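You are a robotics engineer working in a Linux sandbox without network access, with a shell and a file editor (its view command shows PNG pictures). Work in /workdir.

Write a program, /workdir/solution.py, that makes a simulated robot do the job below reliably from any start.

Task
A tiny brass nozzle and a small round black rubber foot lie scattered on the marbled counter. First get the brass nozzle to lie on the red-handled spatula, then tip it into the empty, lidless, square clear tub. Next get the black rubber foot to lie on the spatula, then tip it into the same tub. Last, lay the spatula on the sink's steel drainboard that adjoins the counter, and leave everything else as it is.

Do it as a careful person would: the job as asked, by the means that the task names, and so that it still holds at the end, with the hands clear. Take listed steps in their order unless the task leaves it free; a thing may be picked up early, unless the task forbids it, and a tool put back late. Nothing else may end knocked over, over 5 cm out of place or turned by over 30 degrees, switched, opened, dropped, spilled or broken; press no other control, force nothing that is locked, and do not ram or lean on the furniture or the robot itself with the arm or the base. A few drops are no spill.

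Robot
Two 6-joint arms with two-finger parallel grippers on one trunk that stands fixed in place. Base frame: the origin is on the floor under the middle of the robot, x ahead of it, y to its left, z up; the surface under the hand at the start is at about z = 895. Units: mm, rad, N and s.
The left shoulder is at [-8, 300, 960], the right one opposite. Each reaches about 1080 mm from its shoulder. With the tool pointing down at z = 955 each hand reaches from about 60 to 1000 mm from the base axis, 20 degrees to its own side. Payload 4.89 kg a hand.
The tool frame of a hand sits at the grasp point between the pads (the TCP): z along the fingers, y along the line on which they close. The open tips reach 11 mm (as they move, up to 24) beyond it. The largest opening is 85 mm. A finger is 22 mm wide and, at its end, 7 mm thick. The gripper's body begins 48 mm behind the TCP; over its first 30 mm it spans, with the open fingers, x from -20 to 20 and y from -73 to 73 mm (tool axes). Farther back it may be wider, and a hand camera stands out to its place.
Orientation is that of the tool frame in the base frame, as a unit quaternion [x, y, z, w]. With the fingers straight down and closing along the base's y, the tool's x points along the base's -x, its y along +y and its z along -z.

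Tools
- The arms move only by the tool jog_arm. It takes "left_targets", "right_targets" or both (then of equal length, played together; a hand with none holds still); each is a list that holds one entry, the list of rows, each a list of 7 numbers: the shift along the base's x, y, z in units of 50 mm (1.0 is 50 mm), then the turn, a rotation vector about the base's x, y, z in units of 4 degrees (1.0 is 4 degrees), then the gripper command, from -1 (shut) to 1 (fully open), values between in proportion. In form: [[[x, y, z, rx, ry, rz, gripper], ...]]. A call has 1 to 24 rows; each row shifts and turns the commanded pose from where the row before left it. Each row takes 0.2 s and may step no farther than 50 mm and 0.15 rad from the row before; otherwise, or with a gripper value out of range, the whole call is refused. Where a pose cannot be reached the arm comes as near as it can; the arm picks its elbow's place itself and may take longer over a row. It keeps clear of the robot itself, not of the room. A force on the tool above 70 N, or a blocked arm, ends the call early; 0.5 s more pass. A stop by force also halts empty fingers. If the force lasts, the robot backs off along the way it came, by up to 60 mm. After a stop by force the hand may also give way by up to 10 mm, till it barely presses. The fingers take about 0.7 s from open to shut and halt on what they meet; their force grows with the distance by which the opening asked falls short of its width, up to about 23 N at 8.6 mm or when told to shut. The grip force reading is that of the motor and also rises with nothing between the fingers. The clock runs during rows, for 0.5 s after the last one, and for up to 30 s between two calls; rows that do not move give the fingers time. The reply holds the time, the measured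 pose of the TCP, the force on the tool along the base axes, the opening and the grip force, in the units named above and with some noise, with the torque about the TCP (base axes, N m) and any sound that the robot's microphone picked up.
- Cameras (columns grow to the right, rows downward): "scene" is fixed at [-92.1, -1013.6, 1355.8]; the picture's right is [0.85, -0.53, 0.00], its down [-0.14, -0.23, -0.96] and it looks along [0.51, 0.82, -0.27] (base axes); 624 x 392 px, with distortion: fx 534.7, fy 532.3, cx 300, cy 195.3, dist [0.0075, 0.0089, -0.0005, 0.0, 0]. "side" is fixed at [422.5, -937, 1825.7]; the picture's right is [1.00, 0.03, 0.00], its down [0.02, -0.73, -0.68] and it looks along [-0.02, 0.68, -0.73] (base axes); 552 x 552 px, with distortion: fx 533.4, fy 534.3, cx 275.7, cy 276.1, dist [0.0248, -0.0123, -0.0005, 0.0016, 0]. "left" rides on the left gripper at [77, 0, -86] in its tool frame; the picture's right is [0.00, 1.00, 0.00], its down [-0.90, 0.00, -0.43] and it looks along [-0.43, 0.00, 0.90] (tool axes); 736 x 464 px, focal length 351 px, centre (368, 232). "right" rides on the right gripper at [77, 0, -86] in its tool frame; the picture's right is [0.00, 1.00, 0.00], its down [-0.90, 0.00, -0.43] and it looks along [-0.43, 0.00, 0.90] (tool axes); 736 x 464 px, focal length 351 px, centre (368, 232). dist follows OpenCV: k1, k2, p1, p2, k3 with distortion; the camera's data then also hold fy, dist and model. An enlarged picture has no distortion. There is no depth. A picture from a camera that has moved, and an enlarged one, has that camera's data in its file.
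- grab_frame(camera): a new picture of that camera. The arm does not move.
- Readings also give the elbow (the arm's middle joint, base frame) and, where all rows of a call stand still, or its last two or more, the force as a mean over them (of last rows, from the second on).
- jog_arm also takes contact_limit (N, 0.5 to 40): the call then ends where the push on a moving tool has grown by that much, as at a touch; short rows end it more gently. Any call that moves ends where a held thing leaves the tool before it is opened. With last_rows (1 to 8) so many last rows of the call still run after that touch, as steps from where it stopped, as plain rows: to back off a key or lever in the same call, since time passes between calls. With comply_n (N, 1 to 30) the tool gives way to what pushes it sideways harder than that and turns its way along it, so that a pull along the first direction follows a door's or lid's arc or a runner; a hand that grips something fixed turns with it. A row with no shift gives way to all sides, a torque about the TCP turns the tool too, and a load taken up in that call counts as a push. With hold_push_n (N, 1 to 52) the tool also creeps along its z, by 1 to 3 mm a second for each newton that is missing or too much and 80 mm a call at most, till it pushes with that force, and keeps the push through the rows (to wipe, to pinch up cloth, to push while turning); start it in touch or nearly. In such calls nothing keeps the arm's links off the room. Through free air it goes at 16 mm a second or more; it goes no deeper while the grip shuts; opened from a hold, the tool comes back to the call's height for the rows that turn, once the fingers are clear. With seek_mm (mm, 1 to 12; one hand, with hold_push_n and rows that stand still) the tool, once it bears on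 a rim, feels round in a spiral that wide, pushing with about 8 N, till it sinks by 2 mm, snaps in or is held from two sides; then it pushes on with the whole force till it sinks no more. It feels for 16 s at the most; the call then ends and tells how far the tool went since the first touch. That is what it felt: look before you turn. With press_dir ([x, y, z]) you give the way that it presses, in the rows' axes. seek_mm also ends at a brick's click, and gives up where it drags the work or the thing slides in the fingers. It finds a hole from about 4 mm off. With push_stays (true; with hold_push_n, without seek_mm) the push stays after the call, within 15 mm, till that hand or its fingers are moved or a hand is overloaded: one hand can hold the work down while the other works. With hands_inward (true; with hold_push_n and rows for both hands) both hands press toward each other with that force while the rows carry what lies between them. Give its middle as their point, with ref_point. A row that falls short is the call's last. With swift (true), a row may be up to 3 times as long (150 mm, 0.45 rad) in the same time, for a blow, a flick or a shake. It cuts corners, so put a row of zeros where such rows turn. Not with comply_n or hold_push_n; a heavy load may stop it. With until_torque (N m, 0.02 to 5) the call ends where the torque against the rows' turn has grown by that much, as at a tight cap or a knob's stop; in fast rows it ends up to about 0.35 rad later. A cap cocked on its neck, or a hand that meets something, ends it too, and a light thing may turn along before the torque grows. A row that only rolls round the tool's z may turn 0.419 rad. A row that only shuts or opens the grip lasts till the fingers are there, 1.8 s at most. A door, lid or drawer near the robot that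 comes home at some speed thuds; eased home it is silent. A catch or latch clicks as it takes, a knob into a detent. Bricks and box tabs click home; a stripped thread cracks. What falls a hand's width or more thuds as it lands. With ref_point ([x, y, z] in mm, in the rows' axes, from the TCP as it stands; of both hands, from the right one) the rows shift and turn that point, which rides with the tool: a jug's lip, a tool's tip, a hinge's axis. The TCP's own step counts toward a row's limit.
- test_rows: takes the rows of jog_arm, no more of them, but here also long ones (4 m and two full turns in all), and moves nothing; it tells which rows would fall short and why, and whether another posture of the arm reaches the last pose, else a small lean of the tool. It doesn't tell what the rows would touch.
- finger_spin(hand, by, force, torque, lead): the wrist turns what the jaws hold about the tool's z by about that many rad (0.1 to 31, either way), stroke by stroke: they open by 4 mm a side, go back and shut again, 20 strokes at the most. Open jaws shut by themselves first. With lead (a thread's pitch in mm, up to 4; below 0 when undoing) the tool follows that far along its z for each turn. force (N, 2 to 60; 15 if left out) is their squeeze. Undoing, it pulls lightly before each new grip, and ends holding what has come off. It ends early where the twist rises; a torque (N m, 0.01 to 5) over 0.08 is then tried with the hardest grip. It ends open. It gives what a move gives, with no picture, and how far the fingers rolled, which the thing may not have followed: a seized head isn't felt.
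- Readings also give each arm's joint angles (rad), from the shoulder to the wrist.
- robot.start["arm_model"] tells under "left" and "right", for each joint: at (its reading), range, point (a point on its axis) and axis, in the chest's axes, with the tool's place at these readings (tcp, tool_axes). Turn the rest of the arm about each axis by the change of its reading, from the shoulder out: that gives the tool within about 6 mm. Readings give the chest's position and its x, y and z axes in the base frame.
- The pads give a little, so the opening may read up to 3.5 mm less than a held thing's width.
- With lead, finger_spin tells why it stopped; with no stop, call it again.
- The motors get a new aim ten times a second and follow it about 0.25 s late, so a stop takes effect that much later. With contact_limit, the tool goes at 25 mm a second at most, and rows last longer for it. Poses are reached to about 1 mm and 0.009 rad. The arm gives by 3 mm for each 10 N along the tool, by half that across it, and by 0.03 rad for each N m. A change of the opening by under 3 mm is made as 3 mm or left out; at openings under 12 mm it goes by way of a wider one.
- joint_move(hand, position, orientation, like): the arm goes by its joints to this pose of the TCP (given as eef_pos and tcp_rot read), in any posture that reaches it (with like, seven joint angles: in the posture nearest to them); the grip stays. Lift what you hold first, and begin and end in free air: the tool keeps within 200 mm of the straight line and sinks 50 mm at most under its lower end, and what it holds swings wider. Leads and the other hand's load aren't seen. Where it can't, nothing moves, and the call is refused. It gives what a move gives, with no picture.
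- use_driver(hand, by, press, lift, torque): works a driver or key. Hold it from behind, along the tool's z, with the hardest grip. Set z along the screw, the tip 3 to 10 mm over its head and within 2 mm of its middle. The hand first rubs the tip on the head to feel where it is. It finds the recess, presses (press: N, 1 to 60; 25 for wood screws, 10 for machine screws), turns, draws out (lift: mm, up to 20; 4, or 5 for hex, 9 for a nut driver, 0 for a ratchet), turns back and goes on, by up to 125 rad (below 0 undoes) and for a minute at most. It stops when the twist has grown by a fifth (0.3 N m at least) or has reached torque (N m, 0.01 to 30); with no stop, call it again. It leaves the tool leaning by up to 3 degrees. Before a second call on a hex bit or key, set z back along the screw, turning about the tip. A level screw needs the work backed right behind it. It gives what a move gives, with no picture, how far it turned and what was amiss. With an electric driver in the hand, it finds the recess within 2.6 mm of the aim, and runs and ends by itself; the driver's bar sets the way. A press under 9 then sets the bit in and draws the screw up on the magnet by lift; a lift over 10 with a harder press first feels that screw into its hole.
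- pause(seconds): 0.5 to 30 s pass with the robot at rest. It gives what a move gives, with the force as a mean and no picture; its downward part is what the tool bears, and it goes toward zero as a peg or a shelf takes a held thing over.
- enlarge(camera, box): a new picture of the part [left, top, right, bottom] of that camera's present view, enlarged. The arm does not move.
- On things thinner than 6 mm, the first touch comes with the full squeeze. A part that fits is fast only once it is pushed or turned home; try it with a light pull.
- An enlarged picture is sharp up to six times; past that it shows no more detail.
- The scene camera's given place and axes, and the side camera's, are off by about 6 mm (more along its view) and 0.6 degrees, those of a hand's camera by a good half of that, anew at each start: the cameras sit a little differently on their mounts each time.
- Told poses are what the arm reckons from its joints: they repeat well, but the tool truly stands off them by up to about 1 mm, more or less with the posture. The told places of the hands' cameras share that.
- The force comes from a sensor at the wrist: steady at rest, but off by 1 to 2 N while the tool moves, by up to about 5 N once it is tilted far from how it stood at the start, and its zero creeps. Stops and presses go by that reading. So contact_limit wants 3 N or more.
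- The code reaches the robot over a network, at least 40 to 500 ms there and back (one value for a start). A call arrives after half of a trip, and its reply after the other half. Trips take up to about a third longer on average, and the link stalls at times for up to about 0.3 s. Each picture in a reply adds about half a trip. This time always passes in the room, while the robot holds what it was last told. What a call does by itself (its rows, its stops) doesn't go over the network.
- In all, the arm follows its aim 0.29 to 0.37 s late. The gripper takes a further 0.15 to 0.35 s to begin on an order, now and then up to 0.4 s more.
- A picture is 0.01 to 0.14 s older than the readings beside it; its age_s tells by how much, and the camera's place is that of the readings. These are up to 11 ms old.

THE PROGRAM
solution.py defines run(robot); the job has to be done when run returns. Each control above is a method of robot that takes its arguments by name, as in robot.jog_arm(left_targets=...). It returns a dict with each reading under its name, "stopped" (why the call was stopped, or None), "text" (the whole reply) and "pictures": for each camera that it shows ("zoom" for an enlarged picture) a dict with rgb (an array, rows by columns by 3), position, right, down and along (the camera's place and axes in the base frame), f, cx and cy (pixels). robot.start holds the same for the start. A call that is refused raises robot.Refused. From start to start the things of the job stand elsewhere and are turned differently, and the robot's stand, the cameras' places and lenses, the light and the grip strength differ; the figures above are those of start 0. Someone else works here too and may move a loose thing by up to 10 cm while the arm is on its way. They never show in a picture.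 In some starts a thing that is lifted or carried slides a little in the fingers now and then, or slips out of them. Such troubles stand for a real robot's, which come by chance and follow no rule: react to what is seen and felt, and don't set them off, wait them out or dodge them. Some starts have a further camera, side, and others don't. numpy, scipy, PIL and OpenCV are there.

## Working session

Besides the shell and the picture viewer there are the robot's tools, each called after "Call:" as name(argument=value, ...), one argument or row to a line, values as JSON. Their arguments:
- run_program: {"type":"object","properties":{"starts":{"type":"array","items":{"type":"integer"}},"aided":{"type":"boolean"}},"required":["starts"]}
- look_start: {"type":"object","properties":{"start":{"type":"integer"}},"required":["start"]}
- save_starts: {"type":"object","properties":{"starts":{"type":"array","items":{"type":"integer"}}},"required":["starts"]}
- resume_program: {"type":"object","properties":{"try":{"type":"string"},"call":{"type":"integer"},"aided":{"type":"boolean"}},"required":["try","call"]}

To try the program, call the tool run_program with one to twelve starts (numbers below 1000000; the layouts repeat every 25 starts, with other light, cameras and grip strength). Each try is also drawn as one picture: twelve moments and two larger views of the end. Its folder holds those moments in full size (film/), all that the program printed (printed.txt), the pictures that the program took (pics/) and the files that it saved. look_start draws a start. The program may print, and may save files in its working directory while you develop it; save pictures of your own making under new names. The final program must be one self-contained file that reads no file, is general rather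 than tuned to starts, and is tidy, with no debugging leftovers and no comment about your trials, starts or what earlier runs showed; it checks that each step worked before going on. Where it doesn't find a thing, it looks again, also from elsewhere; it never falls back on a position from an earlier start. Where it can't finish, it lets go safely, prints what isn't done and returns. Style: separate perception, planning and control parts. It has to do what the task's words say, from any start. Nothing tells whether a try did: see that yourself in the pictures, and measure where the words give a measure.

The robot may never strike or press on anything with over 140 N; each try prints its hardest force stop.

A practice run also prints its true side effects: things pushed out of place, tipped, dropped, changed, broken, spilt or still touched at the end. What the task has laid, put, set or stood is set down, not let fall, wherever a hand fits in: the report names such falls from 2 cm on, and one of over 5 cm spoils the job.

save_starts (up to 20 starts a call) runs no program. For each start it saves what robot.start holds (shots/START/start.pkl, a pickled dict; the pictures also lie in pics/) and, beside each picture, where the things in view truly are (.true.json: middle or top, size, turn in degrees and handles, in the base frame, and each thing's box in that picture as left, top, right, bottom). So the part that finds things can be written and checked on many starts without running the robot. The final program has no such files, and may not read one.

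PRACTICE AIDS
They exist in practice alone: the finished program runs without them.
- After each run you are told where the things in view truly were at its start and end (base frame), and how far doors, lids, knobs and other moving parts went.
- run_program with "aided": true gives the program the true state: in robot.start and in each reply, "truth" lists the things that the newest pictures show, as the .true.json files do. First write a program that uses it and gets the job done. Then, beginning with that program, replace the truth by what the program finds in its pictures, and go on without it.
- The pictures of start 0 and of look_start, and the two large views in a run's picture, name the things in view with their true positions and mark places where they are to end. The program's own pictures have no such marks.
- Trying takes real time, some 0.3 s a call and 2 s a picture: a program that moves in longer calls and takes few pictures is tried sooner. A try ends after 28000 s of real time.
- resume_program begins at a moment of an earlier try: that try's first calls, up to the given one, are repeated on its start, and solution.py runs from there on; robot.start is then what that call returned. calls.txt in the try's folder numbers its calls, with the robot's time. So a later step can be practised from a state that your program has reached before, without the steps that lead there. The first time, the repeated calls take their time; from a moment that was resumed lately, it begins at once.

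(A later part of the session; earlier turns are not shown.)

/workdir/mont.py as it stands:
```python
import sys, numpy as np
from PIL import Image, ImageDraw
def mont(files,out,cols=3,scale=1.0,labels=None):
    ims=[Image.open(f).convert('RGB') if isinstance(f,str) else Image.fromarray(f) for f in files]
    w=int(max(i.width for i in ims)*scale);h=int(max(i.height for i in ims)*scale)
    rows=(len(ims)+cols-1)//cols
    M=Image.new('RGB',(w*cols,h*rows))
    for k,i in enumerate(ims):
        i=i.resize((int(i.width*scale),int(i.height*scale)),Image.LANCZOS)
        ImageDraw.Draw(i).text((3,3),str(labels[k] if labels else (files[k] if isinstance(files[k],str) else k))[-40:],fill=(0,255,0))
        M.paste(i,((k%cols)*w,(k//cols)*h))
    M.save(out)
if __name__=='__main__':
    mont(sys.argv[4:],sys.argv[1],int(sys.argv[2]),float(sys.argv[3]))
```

View /workdir/tmp/a.png

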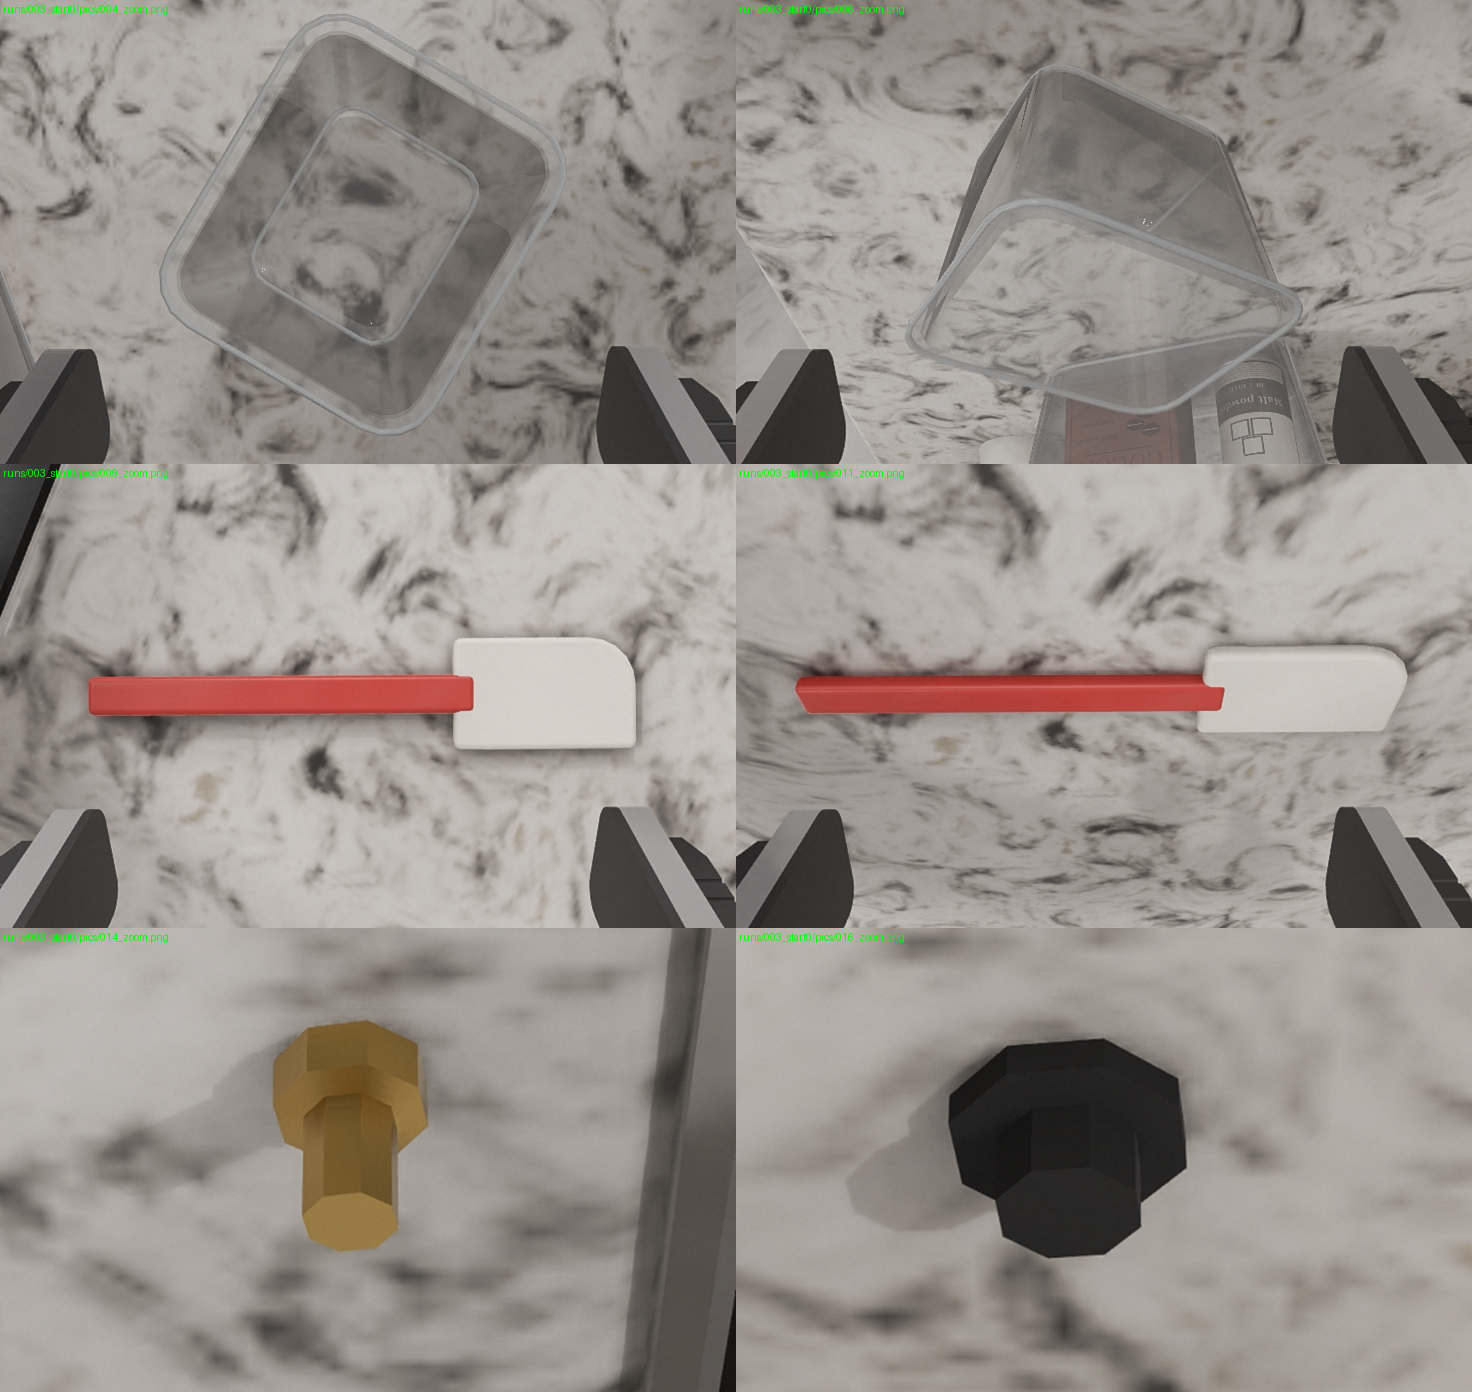

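```bash
cd /workdir; cat > exp_common.py <<'E'
import numpy as np, pickle, time
from scipy.spatial.transform import Rotation as Rot
np.set_printoptions(suppress=True,precision=1)
DOWN=np.diag([-1.,1,-1])
def pose(r,h): return np.array(r[h+'_eef_pos']), Rot.from_quat(r[h+'_tcp_rot']).as_matrix()
def ori(yaw,pitch=0): return Rot.from_euler('z',yaw,degrees=True).as_matrix()@Rot.from_euler('y',pitch,degrees=True).as_matrix()@DOWN
class B:
    def __init__(s,robot): s.robot=robot; s.r=robot.start; s.log=[]; s.g={'left':1,'right':1}
    def T(s): return {t['name']:t for t in s.r['truth']}
    def show(s,h,tag):
        r=s.r; T=s.T()
        print(tag,r['clock'],r[h+'_eef_pos'],'w',r[h+'_gripper_width'],r[h+'_gripper_force'],'F',r[h+'_ft_force'],r[h+'_wrist_torque'],r['stopped'],'|',' '.join(f"{n[:9]} {T[n]['centre']} {T[n]['yaw']} t{T[n]['tilt']}" for n in ('spray jet','rubber foot','rubber spatula') if n in T))
    def move(s,h,p,R=None,step=40,rstep=0.14,tag='move',**kw):
        p0,R0=pose(s.r,h); R=R0 if R is None else R; d=np.array(p)-p0; rv=Rot.from_matrix(R@R0.T).as_rotvec()
        n=int(max(1,np.ceil(np.linalg.norm(d)/step),np.ceil(np.linalg.norm(rv)/rstep)))
        rows=[[*(d/n/50),*(np.degrees(rv)/n/4),s.g[h]]]*n
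        for i in range(0,n,24):
            s.r=s.robot.jog_arm(**{h+'_targets':[[list(map(float,x)) for x in rows[i:i+24]]]},**kw)
            if s.r['stopped']: break
        if tag: s.show(h,f'{tag} {np.array(p)}')
        return s.r
    def grip(s,h,w):
        s.g[h]=w/42.5-1
        s.r=s.robot.jog_arm(**{h+'_targets':[[[0,0,0,0,0,0,s.g[h]]]*3]}); s.show(h,f'grip {w}')
E
cat exp_common.py > solution.py; cat >> solution.py <<'E'
def run(robot):
    b=B(robot); H='right'
    b.move('left',[400,400,1250],ori(0))
    T=b.T()
    b.move(H,[560,-300,960],ori(0))
    for w in (85,50,30,17):
        b.grip(H,w); b.move(H,[560,-300,925]); b.move(H,[560,-300,900],step=1,contact_limit=3,tag='touch'); print(b.r['text'][:200] if w==85 else '')
        b.move(H,[560,-300,930])
    b.move(H,[560,-300,1060])
    for name in ('spray jet','rubber foot'):
        T=b.T(); c=np.array(T[name]['centre']); sp=T['rubber spatula']; yaw=sp['yaw']; u=np.array([np.cos(np.radians(yaw)),np.sin(np.radians(yaw)),0]); sc=np.array(sp['centre'])
        b.grip(H,45); b.move(H,[c[0],c[1],980],ori(0)); b.move(H,[c[0],c[1],920.5],step=15); b.grip(H,0)
        b.move(H,[c[0],c[1],950],step=15); q=sc+u*90; b.move(H,[q[0],q[1],950],ori(0),step=20); b.move(H,[q[0],q[1],935],step=10)
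        b.move(H,[q[0],q[1],915],step=1,contact_limit=3,tag='touch'); b.grip(H,45); b.move(H,[q[0],q[1],980])
        T=b.T(); sp=T['rubber spatula']; yaw=sp['yaw']; u=np.array([np.cos(np.radians(yaw)),np.sin(np.radians(yaw)),0]); sc=np.array(sp['centre'])
        g=sc-u*45; b.move(H,[g[0],g[1],980],ori(yaw)); b.grip(H,35); b.move(H,[g[0],g[1],920],step=15); b.grip(H,0)
        b.move(H,[g[0],g[1],1070],step=15)
        robot.grab_frame(camera='right')
        tub=T['small clear tub']; tc=np.array(tub['centre']); az=tub['yaw']; v=np.array([np.cos(np.radians(az)),np.sin(np.radians(az)),0])
        for th in (0,10,15,20,24,28,32,36,40,44,48,52,56,60):
            t=np.radians(th); d=108; 
            tipz=max(1020-d*np.tan(t)+10/np.cos(t),915)
            tip=tc+v*(d-75); tip[2]=tipz
            R=ori(az,th); p=tip+R@np.array([170,0,-24])
            b.move(H,p,R,step=15,rstep=0.05,tag=f'tip {th} {tipz:.0f}')
            if th in(20,40,60): robot.grab_frame(camera='side')
        p=pose(b.r,H)[0]; b.move(H,p+R@np.array([130,0,0]),step=20)
        b.move(H,[g[0],g[1],1100],ori(yaw)); b.move(H,[g[0],g[1],928],step=30); b.move(H,[g[0],g[1],905],step=1,contact_limit=3,tag='touch'); b.grip(H,35); b.move(H,[g[0],g[1],1000])
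    b.move(H,[tc[0]-60,tc[1],1200],ori(0)); robot.grab_frame(camera='right')
E
```

```text
(no output)
```

Call:
run_program(
  starts=[0],
  aided=true,
)

```text
start 0: the program ran to its end; ended at 174 s after 99 calls; force stops 0; side effects: none; picture: runs/004_start0/film.png
truly, at the start (base frame, mm): spray jet middle [497.0, 74.0, 906.0], turned -58.0 degrees; rubber spatula middle [392.0, -169.0, 899.0], turned 22.0 degrees; small clear tub middle [465.0, -527.0, 957.0], turned -31.0 degrees; rubber foot middle [685.0, -119.0, 902.0], turned -106.0 degrees; clean side drainboard top [530.0, 442.0, 872.0], turned 180.0 degrees
truly, at the end (base frame, mm): spray jet middle [496.0, -514.0, 907.0], turned 25.0 degrees; rubber spatula middle [393.0, -169.0, 899.0], turned 22.0 degrees; small clear tub middle [465.0, -527.0, 957.0], turned -31.0 degrees; rubber foot middle [505.0, -550.0, 912.0], turned -161.0 degrees; clean side drainboard top [530.0, 442.0, 872.0], turned 180.0 degrees; lidded storage box lid middle [530.0, -810.0, 1057.0], turned -160.0 degrees; lidded storage box middle [530.0, -810.0, 972.0], turned -160.0 degrees; cocoa pack middle [490.0, -825.0, 949.0], turned -160.0 degrees; malt powder can middle [592.0, -788.0, 954.0], turned -160.0 degrees; capped wall faucet cold handle middle [794.0, -337.0, 1305.0], turned to 0.0 degrees (shut 0.0, open 90.0)
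truly, parts that move: capped wall faucet cold handle turns from 0 (shut) to 90 (open) degrees: 0 at the start, 0 to 0 on the way, 0 at the end; capped wall faucet hot handle turns from 0 (shut) to 90 (open) degrees: 0 at the start, 0 to 0 on the way, 0 at the end
6, -0.04] None | spray jet [496.0, -514.0, 907.0] 25.0 t103 rubber fo [505.0, -550.0, 912.0] -161.0 t31 rubber sp [429.0, -506.0, 1016.0] -31.0 t53
tip 56 915 [ 428.9 -505.3 1069.4] 155.6 [429.1, -505.0, 1068.9] w 18.0 23.4 F [0.3, 0.0, -0.2] [0.1, 0.03, -0.02] None | spray jet [496.0, -514.0, 907.0] 25.0 t103 rubber fo [505.0, -550.0, 912.0] -161.0 t31 rubber sp [436.0, -509.0, 1020.0] -31.0 t56
tip 60 915 [ 438.2 -510.9 1074.2] 156.9 [438.5, -510.8, 1074.8] w 18.0 23.3 F [-0.1, -0.1, -0.6] [0.09, 0.01, -0.06] None | spray jet [496.0, -514.0, 907.0] 25.0 t103 rubber fo [505.0, -550.0, 912.0] -161.0 t31 rubber sp [442.0, -513.0, 1026.0] -31.0 t60
move [ 382.8 -477.3 1187.4] 159.6 [382.7, -477.6, 1186.8] w 18.0 23.3 F [0.6, 0.1, -0.6] [0.07, 0.03, 0.01] None | spray jet [496.0, -514.0, 907.0] 25.0 t103 rubber fo [505.0, -550.0, 912.0] -161.0 t31 rubber sp [387.0, -480.0, 1138.0] -31.0 t60
move [ 350.3 -185.9 1100. ] 162.4 [349.4, -185.2, 1100.6] w 18.0 22.9 F [-0.1, 0.2, -0.5] [-0.03, 0.02, 0.01] None | spray jet [496.0, -514.0, 907.0] 25.0 t103 rubber fo [505.0, -550.0, 912.0] -161.0 t31 rubber sp [391.0, -168.0, 1080.0] 22.0 t1
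move [ 350.3 -185.9  928. ] 164.5 [351.1, -186.4, 927.8] w 18.0 22.7 F [0.2, 0.8, -0.6] [-0.12, 0.08, 0.02] None | spray jet [496.0, -514.0, 907.0] 25.0 t103 rubber fo [505.0, -550.0, 912.0] -161.0 t31 rubber sp [392.0, -170.0, 907.0] 22.0 t0
touch [ 350.3 -185.9  905. ] 167.3 [350.7, -186.2, 920.1] w 18.0 22.9 F [-0.3, 0.8, -0.1] [-0.11, -0.02, 0.01] stopped in row 10 (right hand): the force on the tool changed by as much as was asked; the commanded pose now lies on the row's line, as far along as the tool got | spray jet [496.0, -514.0, 907.0] 25.0 t103 rubber fo [505.0, -550.0, 912.0] -161.0 t31 rubber sp [392.0, -170.0, 900.0] 22.0 t0
grip 35 169.2 [350.8, -186.2, 920.1] w 35.2 0.1 F [-0.4, 0.7, 0.4] [-0.08, -0.06, 0.0] None | spray jet [496.0, -514.0, 907.0] 25.0 t103 rubber fo [505.0, -550.0, 912.0] -161.0 t31 rubber sp [393.0, -169.0, 899.0] 22.0 t0
move [ 350.3 -185.9 1000. ] 170.4 [350.3, -186.0, 1000.1] w 35.2 0.1 F [0.4, 0.6, -0.2] [-0.07, 0.05, -0.01] None | spray jet [496.0, -514.0, 907.0] 25.0 t103 rubber fo [505.0, -550.0, 912.0] -161.0 t31 rubber sp [393.0, -169.0, 899.0] 22.0 t0
move [ 405. -527. 1200.] 173.3 [405.4, -527.2, 1200.0] w 35.2 0.1 F [-0.2, 0.8, 0.0] [-0.11, -0.02, 0.0] None | spray jet [496.0, -514.0, 907.0] 25.0 t103 rubber fo [505.0, -550.0, 912.0] -161.0 t31 rubber sp [393.0, -169.0, 899.0] 22.0 t0
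```

```bash
cd /workdir; sed -e 's/stopped in row.*tool got/STOP/' -e 's/spray jet/N/; s/rubber fo/F/; s/rubber sp/S/; s/\.0\b//g' runs/004_start0/printed.txt | grep -v '^move' | cut -c1-230 | head -75
```

```text
grip 85 7 [560.5, -299.6, 960.1] w 85.2 0 F [0.5, 0.9, 0.1] [-0.11, 0.09, 0] None | N [497, 74, 906] -58 t0 F [685, -119, 902] -106 t0 S [392, -169, 899] 22 t0
touch [ 560 -300  900] 13.3 [559.6, -299.8, 905.9] w 85.2 0.2 F [0.3, 0.1, 0.5] [-0.02, 0.03, 0.03] STOP | N [497, 74, 906] -58 t0 F [685, -119, 902] -106 t0 S [392, -169, 899] 22 t0
clock: 13.3
left_eef_pos: [399.6, 399.9, 1250.5]
left_tcp_rot: [0.001, 1, 0, -0.001]
left_ft_force: [0, 0.1, 0]
left_wrist_torque: [-0.01, 0, -0.01]
left_gripper_width: 85.2
left_gripper_for
grip 50 16.5 [559.4, -299.8, 929.7] w 50 0.1 F [0.2, 0.5, -0.2] [-0.06, 0.04, -0.01] None | N [497, 74, 906] -58 t0 F [685, -119, 902] -106 t0 S [392, -169, 899] 22 t0
touch [ 560 -300  900] 20.9 [560.5, -300.4, 915.9] w 50.4 0.1 F [0, 0.4, 0.3] [-0.04, 0, 0.01] STOP | N [497, 74, 906] -58 t0 F [685, -119, 902] -106 t0 S [392, -169, 899] 22 t0

grip 30 23.8 [559.9, -299.8, 929.8] w 30.4 0 F [-0.3, 0.5, 0.1] [-0.05, -0.04, 0] None | N [497, 74, 906] -58 t0 F [685, -119, 902] -106 t0 S [392, -169, 899] 22 t0
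touch [ 560 -300  900] 27.5 [559.5, -299.7, 918.5] w 30 0 F [0.4, 0.1, 0.4] [-0.02, 0.06, 0.01] STOP | N [497, 74, 906] -58 t0 F [685, -119, 902] -106 t0 S [392, -169, 899] 22 t0

grip 17 30.4 [560.5, -300, 929.6] w 17.2 0.1 F [0.3, 0.6, -0.4] [-0.08, 0.04, 0] None | N [497, 74, 906] -58 t0 F [685, -119, 902] -106 t0 S [392, -169, 899] 22 t0
touch [ 560 -300  900] 34.1 [560.6, -299.9, 919] w 17.2 0.1 F [0.2, 0.6, 0.5] [-0.08, 0.04, 0.01] STOP | N [497, 74, 906] -58 t0 F [685, -119, 902] -106 t0 S [392, -169, 899] 22 t0

grip 45 38.7 [560.1, -299.8, 1060.4] w 45.2 0 F [-0.2, 0.4, -0.7] [-0.05, -0.03, 0] None | N [497, 74, 906] -58 t0 F [685, -119, 902] -106 t0 S [392, -169, 899] 22 t0
grip 0 45.5 [497.3, 73.9, 920.5] w 18 22.8 F [0.1, 0.2, 0.5] [-0.02, 0.01, 0.02] None | N [497, 74, 906] -58 t1 F [685, -119, 902] -106 t0 S [392, -169, 899] 22 t0
touch [ 475.4 -135.3  915. ] 53.8 [476.2, -134.9, 928.6] w 18 23.1 F [0.8, 0.5, 0.4] [-0.05, 0.13, 0.02] STOP | N [476, -135, 914] -58 t1 F [685, -119, 902] -106 t0 S [392, -169, 899] 22 t0
grip 45 55.9 [476.2, -134.9, 928.6] w 44.8 0.1 F [0.4, 0.5, 0.1] [-0.06, 0.07, 0.02] None | N [476, -135, 914] -58 t0 F [685, -119, 902] -106 t0 S [392, -169, 899] 22 t0
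grip 35 60.8 [349.6, -186.3, 979.8] w 34.8 0.1 F [0.3, 0.7, -0.1] [-0.09, 0.05, 0.01] None | N [476, -135, 914] -58 t0 F [685, -119, 902] -106 t0 S [392, -169, 899] 22 t0
grip 0 64.6 [350.3, -185.9, 920.6] w 18 23.1 F [0.3, 0.3, 0] [-0.03, 0.03, 0.01] None | N [476, -135, 914] -58 t0 F [685, -119, 902] -106 t0 S [392, -169, 900] 22 t0
tip 0 1030 [ 347.6 -456.4 1054. ] 72.6 [347.2, -456.1, 1054.3] w 18 23 F [0.4, 0.5, -0.7] [-0.04, 0.12, 0.01] None | N [464, -526, 1049] -111 t0 F [685, -119, 902] -106 t0 S [386, -479, 1034] -31 t0
tip 10 1011 [ 353.4 -459.9 1064.3] 74.2 [353.2, -459.3, 1064.2] w 18 22.7 F [-0.1, 0.7, -1] [-0.06, 0.04, 0] None | N [467, -528, 1034] -111 t10 F [685, -119, 902] -106 t0 S [388, -481, 1036] -31 t10
tip 15 1001 [ 357.9 -462.6 1068.6] 75.5 [357.4, -463.4, 1069.2] w 18 22.8 F [0.1, 1, -0.8] [-0.08, 0.08, 0.03] None | N [469, -531, 1028] -112 t15 F [685, -119, 902] -106 t0 S [390, -483, 1037] -31 t15
tip 20 991 [ 363.4 -465.9 1072. ] 76.8 [363.2, -465.6, 1071.9] w 18 23.5 F [0.7, 0.4, -1] [0.02, 0.15, 0.02] None | N [488, -541, 1012] -112 t20 F [685, -119, 902] -106 t0 S [394, -484, 1037] -31 t20
tip 24 983 [ 368.5 -469.  1073.9] 78.5 [369.1, -469.1, 1074.2] w 18 23 F [0.1, 0, -0.4] [0.06, 0.05, 0] None | N [496, -514, 907] 25 t103 F [685, -119, 902] -106 t0 S [397, -486, 1036] -31 t24
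tip 28 974 [ 374.3 -472.5 1074.9] 79.8 [373.8, -472.1, 1074.7] w 18 22.9 F [-0.2, 0.5, -1.5] [0.03, 0.06, 0.01] None | N [496, -514, 907] 25 t103 F [685, -119, 902] -106 t0 S [400, -487, 1035] -31 t28
tip 32 964 [ 380.6 -476.3 1074.7] 81.1 [380.9, -476.7, 1074.3] w 18 22.8 F [0.1, 0.1, -0.7] [0.06, 0.06, 0] None | N [496, -514, 907] 25 t103 F [685, -119, 902] -106 t0 S [404, -491, 1032] -31 t32
tip 36 954 [ 387.5 -480.4 1073.2] 82.4 [387.4, -480.6, 1074] w 18 21.8 F [-0.5, -0.2, -0.8] [0.11, -0.01, -0.06] None | N [496, -514, 907] 25 t103 F [685, -119, 902] -106 t0 S [408, -493, 1030] -31 t36
tip 40 942 [ 394.9 -484.9 1070.1] 83.6 [394.8, -485, 1068.8] w 18 23 F [0, 0.2, -0.8] [0.07, 0.03, 0.01] None | N [496, -514, 907] 25 t103 F [685, -119, 902] -106 t0 S [413, -496, 1024] -31 t40
tip 44 930 [ 402.8 -489.6 1065. ] 85.3 [402.5, -489.4, 1065.8] w 18 23.2 F [-0.2, 0.3, -0.5] [0.05, -0.01, 0.01] None | N [496, -514, 907] 25 t103 F [685, -119, 902] -106 t0 S [418, -499, 1019] -31 t44
tip 48 915 [ 411.1 -494.6 1057.4] 86.6 [411.1, -493.8, 1057.4] w 18 22.3 F [0.1, -0.2, -0.8] [0.11, 0.04, -0.03] None | N [496, -514, 907] 25 t103 F [685, -119, 902] -106 t0 S [424, -501, 1010] -30 t48
tip 52 915 [ 419.8 -499.8 1063.7] 87.9 [420.1, -499.8, 1063.7] w 18 22.6 F [-0.1, -0.2, -0.9] [0.11, 0.03, -0.06] None | N [496, -514, 907] 25 t103 F [685, -119, 902] -106 t0 S [430, -505, 1015] -31 t52
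tip 56 915 [ 428.9 -505.3 1069.4] 89.2 [428.9, -505.7, 1069.4] w 18 23 F [0.3, 0.1, -0.7] [0.09, 0.03, -0.02] None | N [496, -514, 907] 25 t103 F [685, -119, 902] -106 t0 S [436, -510, 1020] -31 t56
tip 60 915 [ 438.2 -510.9 1074.2] 90.4 [438, -511.3, 1074] w 18 23 F [0.4, -0.2, -0.5] [0.09, 0.02, -0.06] None | N [496, -514, 907] 25 t103 F [685, -119, 902] -106 t0 S [442, -514, 1024] -31 t60
touch [ 350.3 -185.9  905. ] 101 [349.8, -186.1, 920.6] w 18 23.1 F [-0.2, 0.7, 0.9] [-0.11, 0, 0.01] STOP | N [496, -514, 907] 25 t103 F [685, -119, 902] -106 t0 S [392, -169, 899] 22 t0
grip 35 102.9 [349.8, -186.1, 920.6] w 35.2 0.1 F [0.2, 0.3, -0.2] [-0.02, 0.02, 0.02] None | N [496, -514, 907] 25 t103 F [685, -119, 902] -106 t0 S [392, -169, 899] 22 t0
grip 45 106.1 [350.3, -186, 999.9] w 45.2 0.1 F [-0.7, 1, -0.5] [-0.13, -0.09, -0.01] None | N [496, -514, 907] 25 t103 F [685, -119, 902] -106 t0 S [392, -169, 899] 22 t0
grip 0 112.7 [685, -119.7, 924.3] w 16.8 23 F [-0.9, -0.9, 6.5] [-0.06, -0.02, 0] None | N [496, -514, 907] 25 t103 F [685, -120, 902] -104 t0 S [392, -169, 899] 22 t0
touch [ 475.4 -135.3  915. ] 120.3 [475.3, -134.8, 932.3] w 16.8 23.2 F [0.4, 0.6, 0.7] [-0.05, 0.04, 0.02] STOP | N [496, -514, 907] 25 t103 F [475, -135, 910] -104 t1 S [392, -169, 899] 22 t0
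grip 45 122.4 [475.3, -134.8, 932.3] w 45.6 0.1 F [0.4, 0.4, 0.1] [-0.04, 0.06, 0.02] None | N [496, -514, 907] 25 t103 F [475, -135, 910] -104 t0 S [392, -169, 899] 22 t0
grip 35 127.6 [349.7, -186.1, 979.6] w 35.6 0 F [0.2, 0.3, -0.4] [-0.01, 0.03, 0.01] None | N [496, -514, 907] 25 t103 F [475, -135, 910] -104 t0 S [392, -169, 899] 22 t0
grip 0 131.2 [350.2, -185.2, 920.2] w 18 23 F [0.3, 0.4, 0.1] [0.01, -0.05, 0.02] None | N [496, -514, 907] 25 t103 F [476, -135, 910] -105 t0 S [392, -169, 900] 22 t0
tip 0 1030 [ 347.6 -456.4 1054. ] 139.1 [348.5, -456.5, 1053.5] w 18 22.7 F [0.2, 0.7, -1.1] [-0.06, 0.08, 0] None | N [496, -514, 907] 25 t103 F [464, -526, 1042] -157 t1 S [387, -480, 1032] -31 t1
tip 10 1011 [ 353.4 -459.9 1064.3] 140.8 [353.2, -459.4, 1064.3] w 18 22.8 F [-0.4, 0.3, -1.6] [0.02, 0.01, 0] None | N [496, -514, 907] 25 t103 F [466, -527, 1031] -157 t10 S [388, -480, 1036] -31 t10
tip 15 1001 [ 357.9 -462.6 1068.6] 142.1 [357.7, -463.3, 1068.4] w 18 23.2 F [-0.4, 0.6, -0.5] [-0.03, -0.01, -0.01] None | N [496, -514, 907] 25 t103 F [467, -529, 1023] -157 t15 S [390, -483, 1037] -31 t15
tip 20 991 [ 363.4 -465.9 1072. ] 143.3 [363.3, -465.3, 1071.7] w 18 22.7 F [-0.7, 0.4, -1.4] [0.03, -0.02, -0.01] None | N [496, -514, 907] 25 t103 F [469, -529, 1015] -156 t20 S [393, -484, 1037] -31 t20
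tip 24 983 [ 368.5 -469.  1073.9] 145 [368.8, -469.6, 1073.8] w 18 23 F [-0.2, 0.9, -0.9] [-0.04, 0.04, 0.03] None | N [496, -514, 907] 25 t103 F [470, -531, 1009] -155 t25 S [397, -486, 1037] -31 t25
tip 28 974 [ 374.3 -472.5 1074.9] 146.3 [373.8, -472.4, 1075.8] w 18 22.6 F [0.2, 0, -0.8] [0.08, 0.07, -0.01] None | N [496, -514, 907] 25 t103 F [472, -531, 1003] -154 t28 S [399, -487, 1036] -31 t28
tip 32 964 [ 380.6 -476.3 1074.7] 147.5 [381, -476, 1073.9] w 18 22 F [-0.1, 0, -0.9] [0.08, 0.04, -0.02] None | N [496, -514, 907] 25 t103 F [474, -533, 993] -153 t33 S [404, -490, 1033] -31 t33
tip 36 954 [ 387.5 -480.4 1073.2] 148.8 [387.4, -480.5, 1073.8] w 18 22.9 F [0.2, 0.2, -0.9] [0.07, 0.08, 0.01] None | N [496, -514, 907] 25 t103 F [505, -550, 912] -161 t32 S [408, -493, 1031] -31 t36
tip 40 942 [ 394.9 -484.9 1070.1] 150.1 [394.4, -484.8, 1069.9] w 18 23.2 F [-0.2, -0.3, -0.7] [0.11, 0.01, -0.05] None | N [496, -514, 907] 25 t103 F [505, -550, 912] -161 t32 S [412, -495, 1025] -31 t40
tip 44 930 [ 402.8 -489.6 1065. ] 151.8 [402.9, -490, 1065] w 18 22.7 F [0.1, -0.3, -0.9] [0.12, 0.05, -0.04] None | N [496, -514, 907] 25 t103 F [505, -550, 912] -161 t32 S [418, -499, 1019] -31 t45
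tip 48 915 [ 411.1 -494.6 1057.4] 153 [411.2, -494.1, 1057.4] w 18 22.6 F [0, -0.4, -1] [0.14, 0.05, -0.04] None | N [496, -514, 907] 25 t103 F [505, -550, 912] -161 t31 S [424, -501, 1010] -31 t48
tip 52 915 [ 419.8 -499.8 1063.7] 154.3 [419.2, -500.2, 1063.8] w 18 23.4 F [0.2, -0.1, -1.1] [0.13, 0.06, -0.04] None | N [496, -514, 907] 25 t103 F [505, -550, 912] -161 t31 S [429, -506, 1016] -31 t53
tip 56 915 [ 428.9 -505.3 1069.4] 155.6 [429.1, -505, 1068.9] w 18 23.4 F [0.3, 0, -0.2] [0.1, 0.03, -0.02] None | N [496, -514, 907] 25 t103 F [505, -550, 912] -161 t31 S [436, -509, 1020] -31 t56
tip 60 915 [ 438.2 -510.9 1074.2] 156.9 [438.5, -510.8, 1074.8] w 18 23.3 F [-0.1, -0.1, -0.6] [0.09, 0.01, -0.06] None | N [496, -514, 907] 25 t103 F [505, -550, 912] -161 t31 S [442, -513, 1026] -31 t60
touch [ 350.3 -185.9  905. ] 167.3 [350.7, -186.2, 920.1] w 18 22.9 F [-0.3, 0.8, -0.1] [-0.11, -0.02, 0.01] STOP | N [496, -514, 907] 25 t103 F [505, -550, 912] -161 t31 S [392, -170, 900] 22 t0
grip 35 169.2 [350.8, -186.2, 920.1] w 35.2 0.1 F [-0.4, 0.7, 0.4] [-0.08, -0.06, 0] None | N [496, -514, 907] 25 t103 F [505, -550, 912] -161 t31 S [393, -169, 899] 22 t0
```

View /workdir/runs/004_start0/film.png

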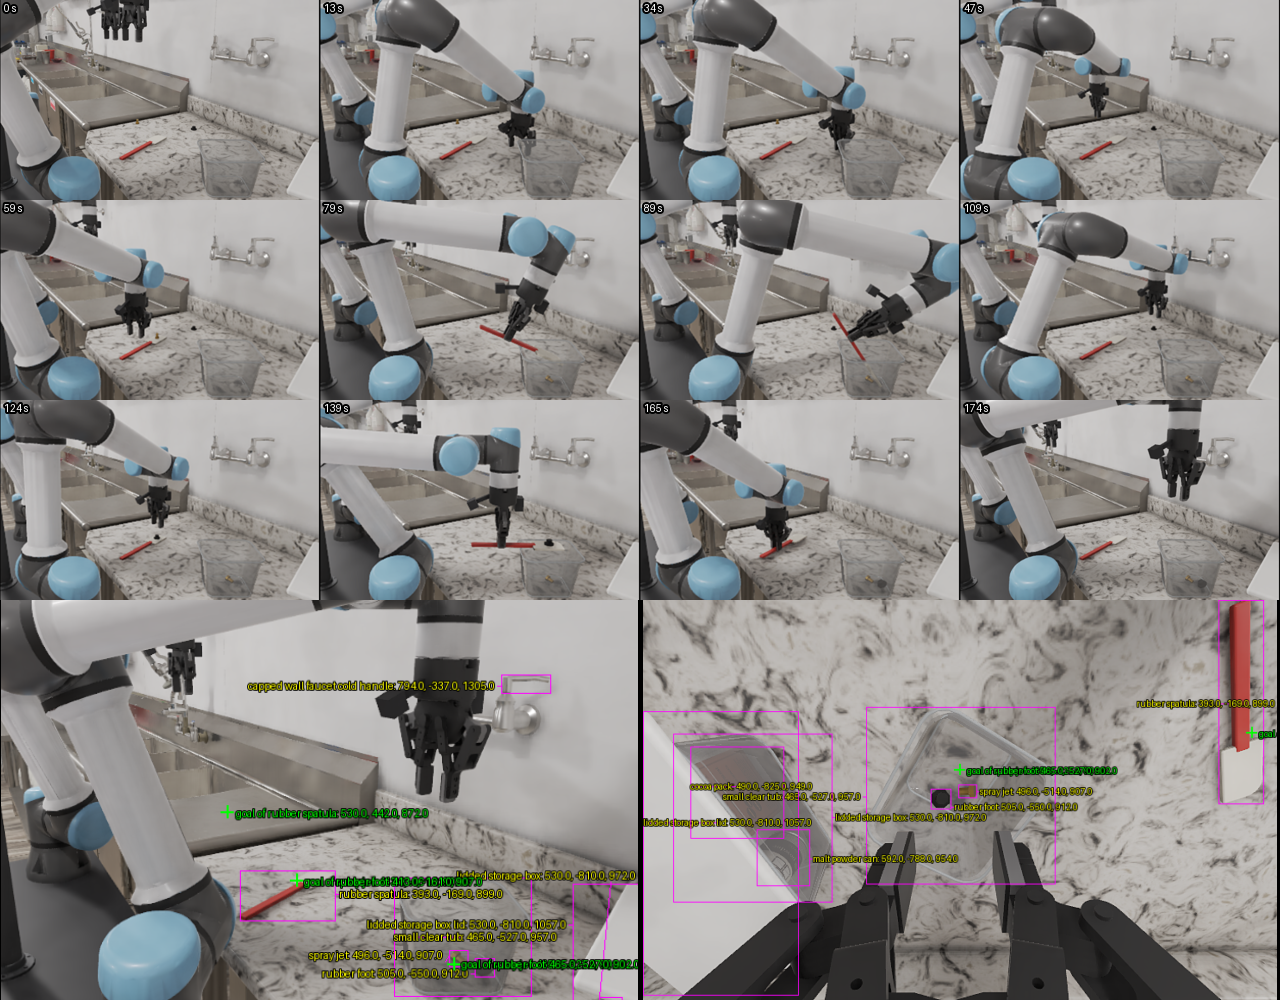

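```bash
cd /workdir; grep -n -B3 "grip 0 112" runs/004_start0/printed.txt | cut -c1-150; cat > geo.py <<'E'
import pickle, json, numpy as np, cv2
np.set_printoptions(suppress=True,precision=1)
def cam(s,c): return pickle.load(open(f'shots/{s}/start.pkl','rb'))['pictures'][c]
def proj(p,P):
    d=np.asarray(P,float)-p['position']; z=d@p['along']
    return np.stack([p['cx']+p['f']*(d@p['right'])/z,p['cy']+p.get('fy',p['f'])*(d@p['down'])/z],-1),z
def ray(p,u,v): 
    d=p['along']+p['right']*(u-p['cx'])/p['f']+p['down']*(v-p['cy'])/p.get('fy',p['f']); return d/np.linalg.norm(d)
def hit(p,u,v,ax,val):
    d=ray(p,u,v); return p['position']+d*(val-p['position'][ax])/d[ax]
def load(path):
    j=json.load(open(path.replace('.png','.json'))); j={k:(np.array(v) if isinstance(v,list) else v) for k,v in j.items()}
    j['rgb']=cv2.imread(path)[:,:,::-1].copy(); return j
E
python3 - <<'E'
import sys; sys.path.insert(0,'/workdir')
from geo import *
for s in range(25):
    print(s,cam(s,'scene')['position'],cam(s,'side')['position'],end=' | ' if s%2==0 else '\n')
p=load('runs/003_start0/pics/014_zoom.png')
print()
# nozzle: top centre (350,293) ; base bottom edge near (352,93)
print(hit(p,350,293,2,917), hit(p,352,93,2,895))
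p=load('runs/003_start0/pics/016_zoom.png')
print(hit(p,333,285,2,909), hit(p,320,111,2,895), [hit(p,320,139,2,z) for z in (898,899,900,901)])
p=cam(0,'right')
for uv in [(300,44),(100,44),(530,43),(607,85),(553,370),(300,385),(100,385)]: print(uv,hit(p,*uv,2,895))
print([hit(p,300,424,2,z) for z in (980,995,1010)], [hit(p,300,432,2,z) for z in (980,995,1010)])
E
python3 mont.py tmp/a.png 3 1 shots/4/pics/000_side.png shots/2/pics/000_side.png shots/0/pics/000_side.png
```

```text
65-grip 45 106.1 [350.3, -186.0, 999.9] w 45.2 0.1 F [-0.7, 1.0, -0.5] [-0.13, -0.09, -0.01] None | spray jet [496.0, -514.0, 907.0] 25.0 t103 rubber 
66-move [ 685. -119.  980.] 109.0 [685.8, -119.0, 980.1] w 45.2 0.0 F [0.1, 0.1, -0.5] [0.0, 0.02, -0.01] None | spray jet [496.0, -514.0, 907.0] 25.0
67-move [ 685.  -119.   920.5] 110.6 [684.8, -119.6, 920.6] w 45.2 0.0 F [-0.1, -0.2, -0.1] [0.05, -0.01, 0.01] None | spray jet [496.0, -514.0, 907.0
68:grip 0 112.7 [685.0, -119.7, 924.3] w 16.8 23.0 F [-0.9, -0.9, 6.5] [-0.06, -0.02, 0.0] None | spray jet [496.0, -514.0, 907.0] 25.0 t103 rubber fo
0 [  -92.1 -1013.6  1355.8] [ 422.5 -937.  1825.7] | 1 [ -96.4 -931.3 1542.2] [ 594.  1140.8 1429.4]
2 [-186.6 -476.6 1894.2] [ 405.  -717.8 1923.3] | 3 [  444.9 -1062.3  1401. ] [ 302.   921.8 1875.7]
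4 [ 287.6 -770.7 1925.9] [  403.5 -1079.1  1357.3] | 5 [ -210.9 -1023.6  1961.6] [ 137.9 1028.8 1766.9]
6 [  28.2 1141.  1318.9] [ 434.   952.  1883.6] | 7 [ 336.3 -586.8 1859.5] [ 442.3  892.4 1956.8]
8 [  721.3 -1015.5  1592.4] [-114.3 -907.1 1516.6] | 9 [ -85.5 -838.5 1435.1] [ 524.2 1066.6 1752.9]
10 [  96.2 -656.9 1785. ] [ 200.1  934.7 1762.9] | 11 [ 224.7 -761.4 1738.9] [ 335.4 1000.4 1739.2]
12 [ 720.5 -783.3 1649. ] [-160.5 -951.7 1820.3] | 13 [ 510.8 -605.  1810.6] [ -91.6 -435.5 1810.6]
14 [ 728.3 -935.2 1703.5] [ 154.  1046.7 1703.8] | 15 [-125.8 -930.8 1400.7] [ 246.4  903.6 1889.7]
16 [  387.3 -1011.6  1938.6] [ 207.  1003.9 1736.8] | 17 [ -88.5  932.3 1669.8] [  127.3 -1108.6  1845.5]
18 [ 457.4 -750.6 1732.7] [ 163.  1037.7 1733.3] | 19 [ 555.1 -924.2 1465.4] [ 178.9  938.2 1893.5]
20 [ -51.8 1047.5 1381.6] [ 299.8  857.6 1901.4] | 21 [ 279.7 -872.1 1812.5] [ 248.5  990.4 1813. ]
22 [  -4.2 -822.8 1369. ] [ 292.8 1345.7 1908.7] | 23 [   93.  -1079.9  1354.2] [ 331.8 1551.  1425. ]
24 [ 467.  -790.3 1781.5] [ 388.  1042.9 1781.8] | 
[495.2  70.4 917. ] [487.5  70.5 895. ]
[ 683.  -122.4  909. ] [ 670.5 -123.8  895. ] [array([ 671.7, -123.8,  898. ]), array([ 670.6, -123.8,  899. ]), array([ 669.5, -123.7,  900. ]), array([ 668.3, -123.7,  901. ])]
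(300, 44) [ 218.5 -308.1  895. ]
(100, 44) [ 218.5 -563.3  895. ]
(530, 43) [217.4 -14.9 895. ]
(607, 85) [266.9  97.7 895. ]
(553, 370) [785.4 143.  895. ]
(300, 385) [ 826.8 -358.9  895. ]
(100, 385) [ 826.8 -763.1  895. ]
[array([ 827.3, -344. ,  980. ]), array([ 806.5, -339.7,  995. ]), array([ 785.7, -335.3, 1010. ])] [array([ 849.2, -345.9,  980. ]), array([ 827.6, -341.4,  995. ]), array([ 806.1, -337. , 1010. ])]
```

View /workdir/tmp/a.png

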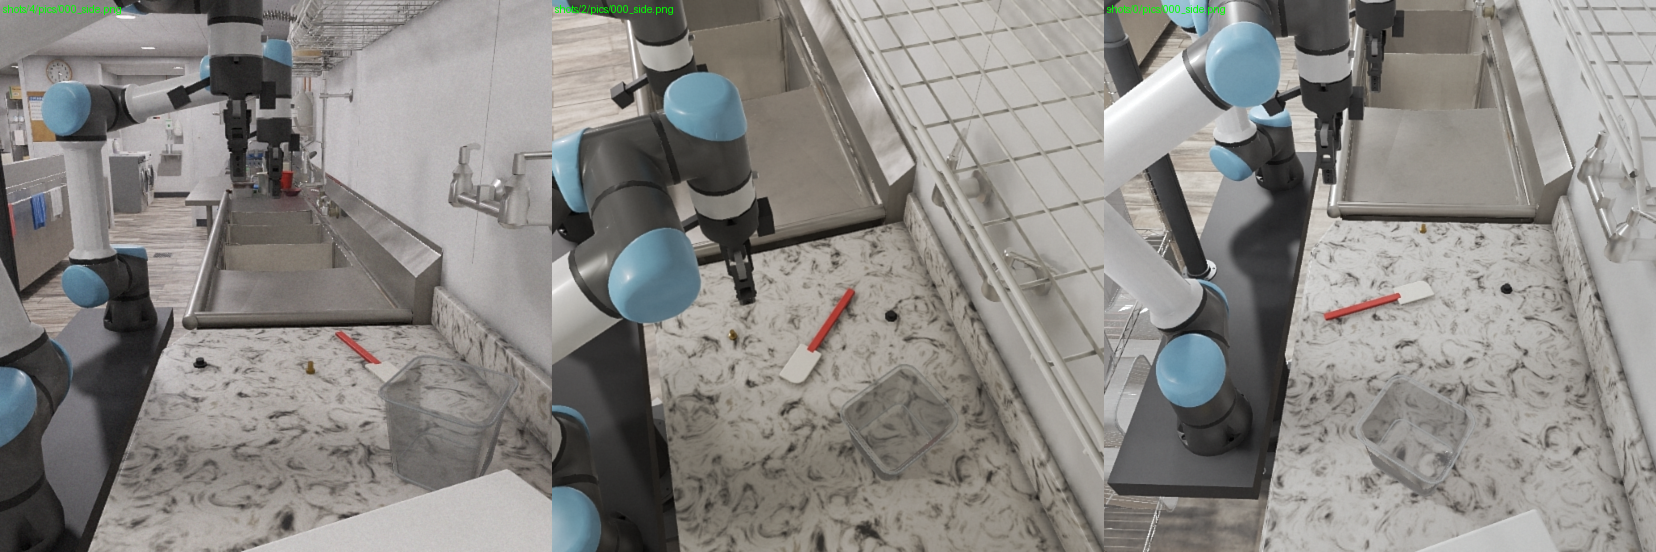

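```bash
cd /workdir; python3 - <<'E'
from geo import *
for s,c,uvs in [(2,'side',[(268,0),(552,425)]),(0,'side',[(385,0),(552,250)]),(4,'side',[(318,45),(322,20),(400,5)]),(3,'side',[(0,250),(270,30)]),(6,'side',[(30,490),(200,100)]),(7,'scene',[(624,330),(350,0)])]:
    p=cam(s,c)
    for uv in uvs: print(s,uv,[hit(p,*uv,2,z)[[0,2]] for z in (1600,1650,1700,1750)])
E
```

```text
2 (268, 0) [array([ 563.6, 1600. ]), array([ 539.1, 1650. ]), array([ 514.5, 1700. ]), array([ 490., 1750.])]
2 (552, 425) [array([ 597.6, 1600. ]), array([ 567.9, 1650. ]), array([ 538.1, 1700. ]), array([ 508.3, 1750. ])]
0 (385, 0) [array([ 527.1, 1600. ]), array([ 503.9, 1650. ]), array([ 480.7, 1700. ]), array([ 457.6, 1750. ])]
0 (552, 250) [array([ 583.3, 1600. ]), array([ 547.7, 1650. ]), array([ 512.1, 1700. ]), array([ 476.4, 1750. ])]
4 (318, 45) [array([ 652.9, 1600. ]), array([ 704.3, 1650. ]), array([ 755.7, 1700. ]), array([ 807.1, 1750. ])]
4 (322, 20) [array([ 600.7, 1600. ]), array([ 641.4, 1650. ]), array([ 682., 1700.]), array([ 722.6, 1750. ])]
4 (400, 5) [array([ 748.9, 1600. ]), array([ 820., 1650.]), array([ 891.2, 1700. ]), array([ 962.4, 1750. ])]
3 (0, 250) [array([ 593.1, 1600. ]), array([ 540.3, 1650. ]), array([ 487.5, 1700. ]), array([ 434.7, 1750. ])]
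3 (270, 30) [array([ 518.3, 1600. ]), array([ 479.1, 1650. ]), array([ 439.9, 1700. ]), array([ 400.6, 1750. ])]
6 (30, 490) [array([ 573.3, 1600. ]), array([ 548.7, 1650. ]), array([ 524.2, 1700. ]), array([ 499.6, 1750. ])]
6 (200, 100) [array([ 553.1, 1600. ]), array([ 532.1, 1650. ]), array([ 511.1, 1700. ]), array([ 490.1, 1750. ])]
7 (624, 330) [array([ 552.8, 1600. ]), array([ 511.1, 1650. ]), array([ 469.4, 1700. ]), array([ 427.7, 1750. ])]
7 (350, 0) [array([ 508., 1600.]), array([ 474.9, 1650. ]), array([ 441.8, 1700. ]), array([ 408.7, 1750. ])]
```

```bash
cd /workdir; cat exp_common.py > solution.py; cat >> solution.py <<'E'
def run(robot):
    b=B(robot); H='right'; data={'views':[],'start_truth':robot.start['truth']}
    def snap(name,h):
        r=robot.grab_frame(camera=h); p=dict(r['pictures'][h]); 
        import cv2
        p['png']=cv2.imencode('.png',p.pop('rgb'))[1]
        p.update(name=name,hand=h,tcp=pose(b.r,h),truth=r.get('truth'),stopped=b.r['stopped'],keys=[k for k in r if 'right_' in k]); data['views'].append(p)
    b.move('left',[360,480,1230],ori(0),tag=None); snap('L0','left')
    for k,(p,yaw,pitch) in enumerate([((380,-470,1230),0,10),((380,-100,1230),0,10),((520,60,1200),90,10),((600,-100,1200),0,10),((600,-470,1200),0,10),((520,-350,1200),-90,10)]):
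        b.move(H,p,ori(yaw,pitch),tag=None); snap(f'R{k}',H)
        if np.linalg.norm(pose(b.r,H)[0]-p)>3 or b.r['stopped']: print('short',k,pose(b.r,H)[0],b.r['stopped'])
    tub=np.array(b.T()['small clear tub']['centre'])
    b.move(H,[min(tub[0],650)+30,tub[1],1200],ori(0,10),tag=None); snap('Rtub',H)
    b.move(H,[330,-500,1200],ori(0),tag=None)
    lp=np.array([480,min(tub[1]+430,300),1200]); az=np.degrees(np.arctan2(tub[1]-lp[1],tub[0]-lp[0]))
    b.move('left',lp,ori(az,-30),tag=None); snap('Ltub','left')
    if np.linalg.norm(pose(b.r,'left')[0]-lp)>3: print('short left',pose(b.r,'left')[0])
    pickle.dump(data,open('survey.pkl','wb'))
E
```

```text
(no output)
```

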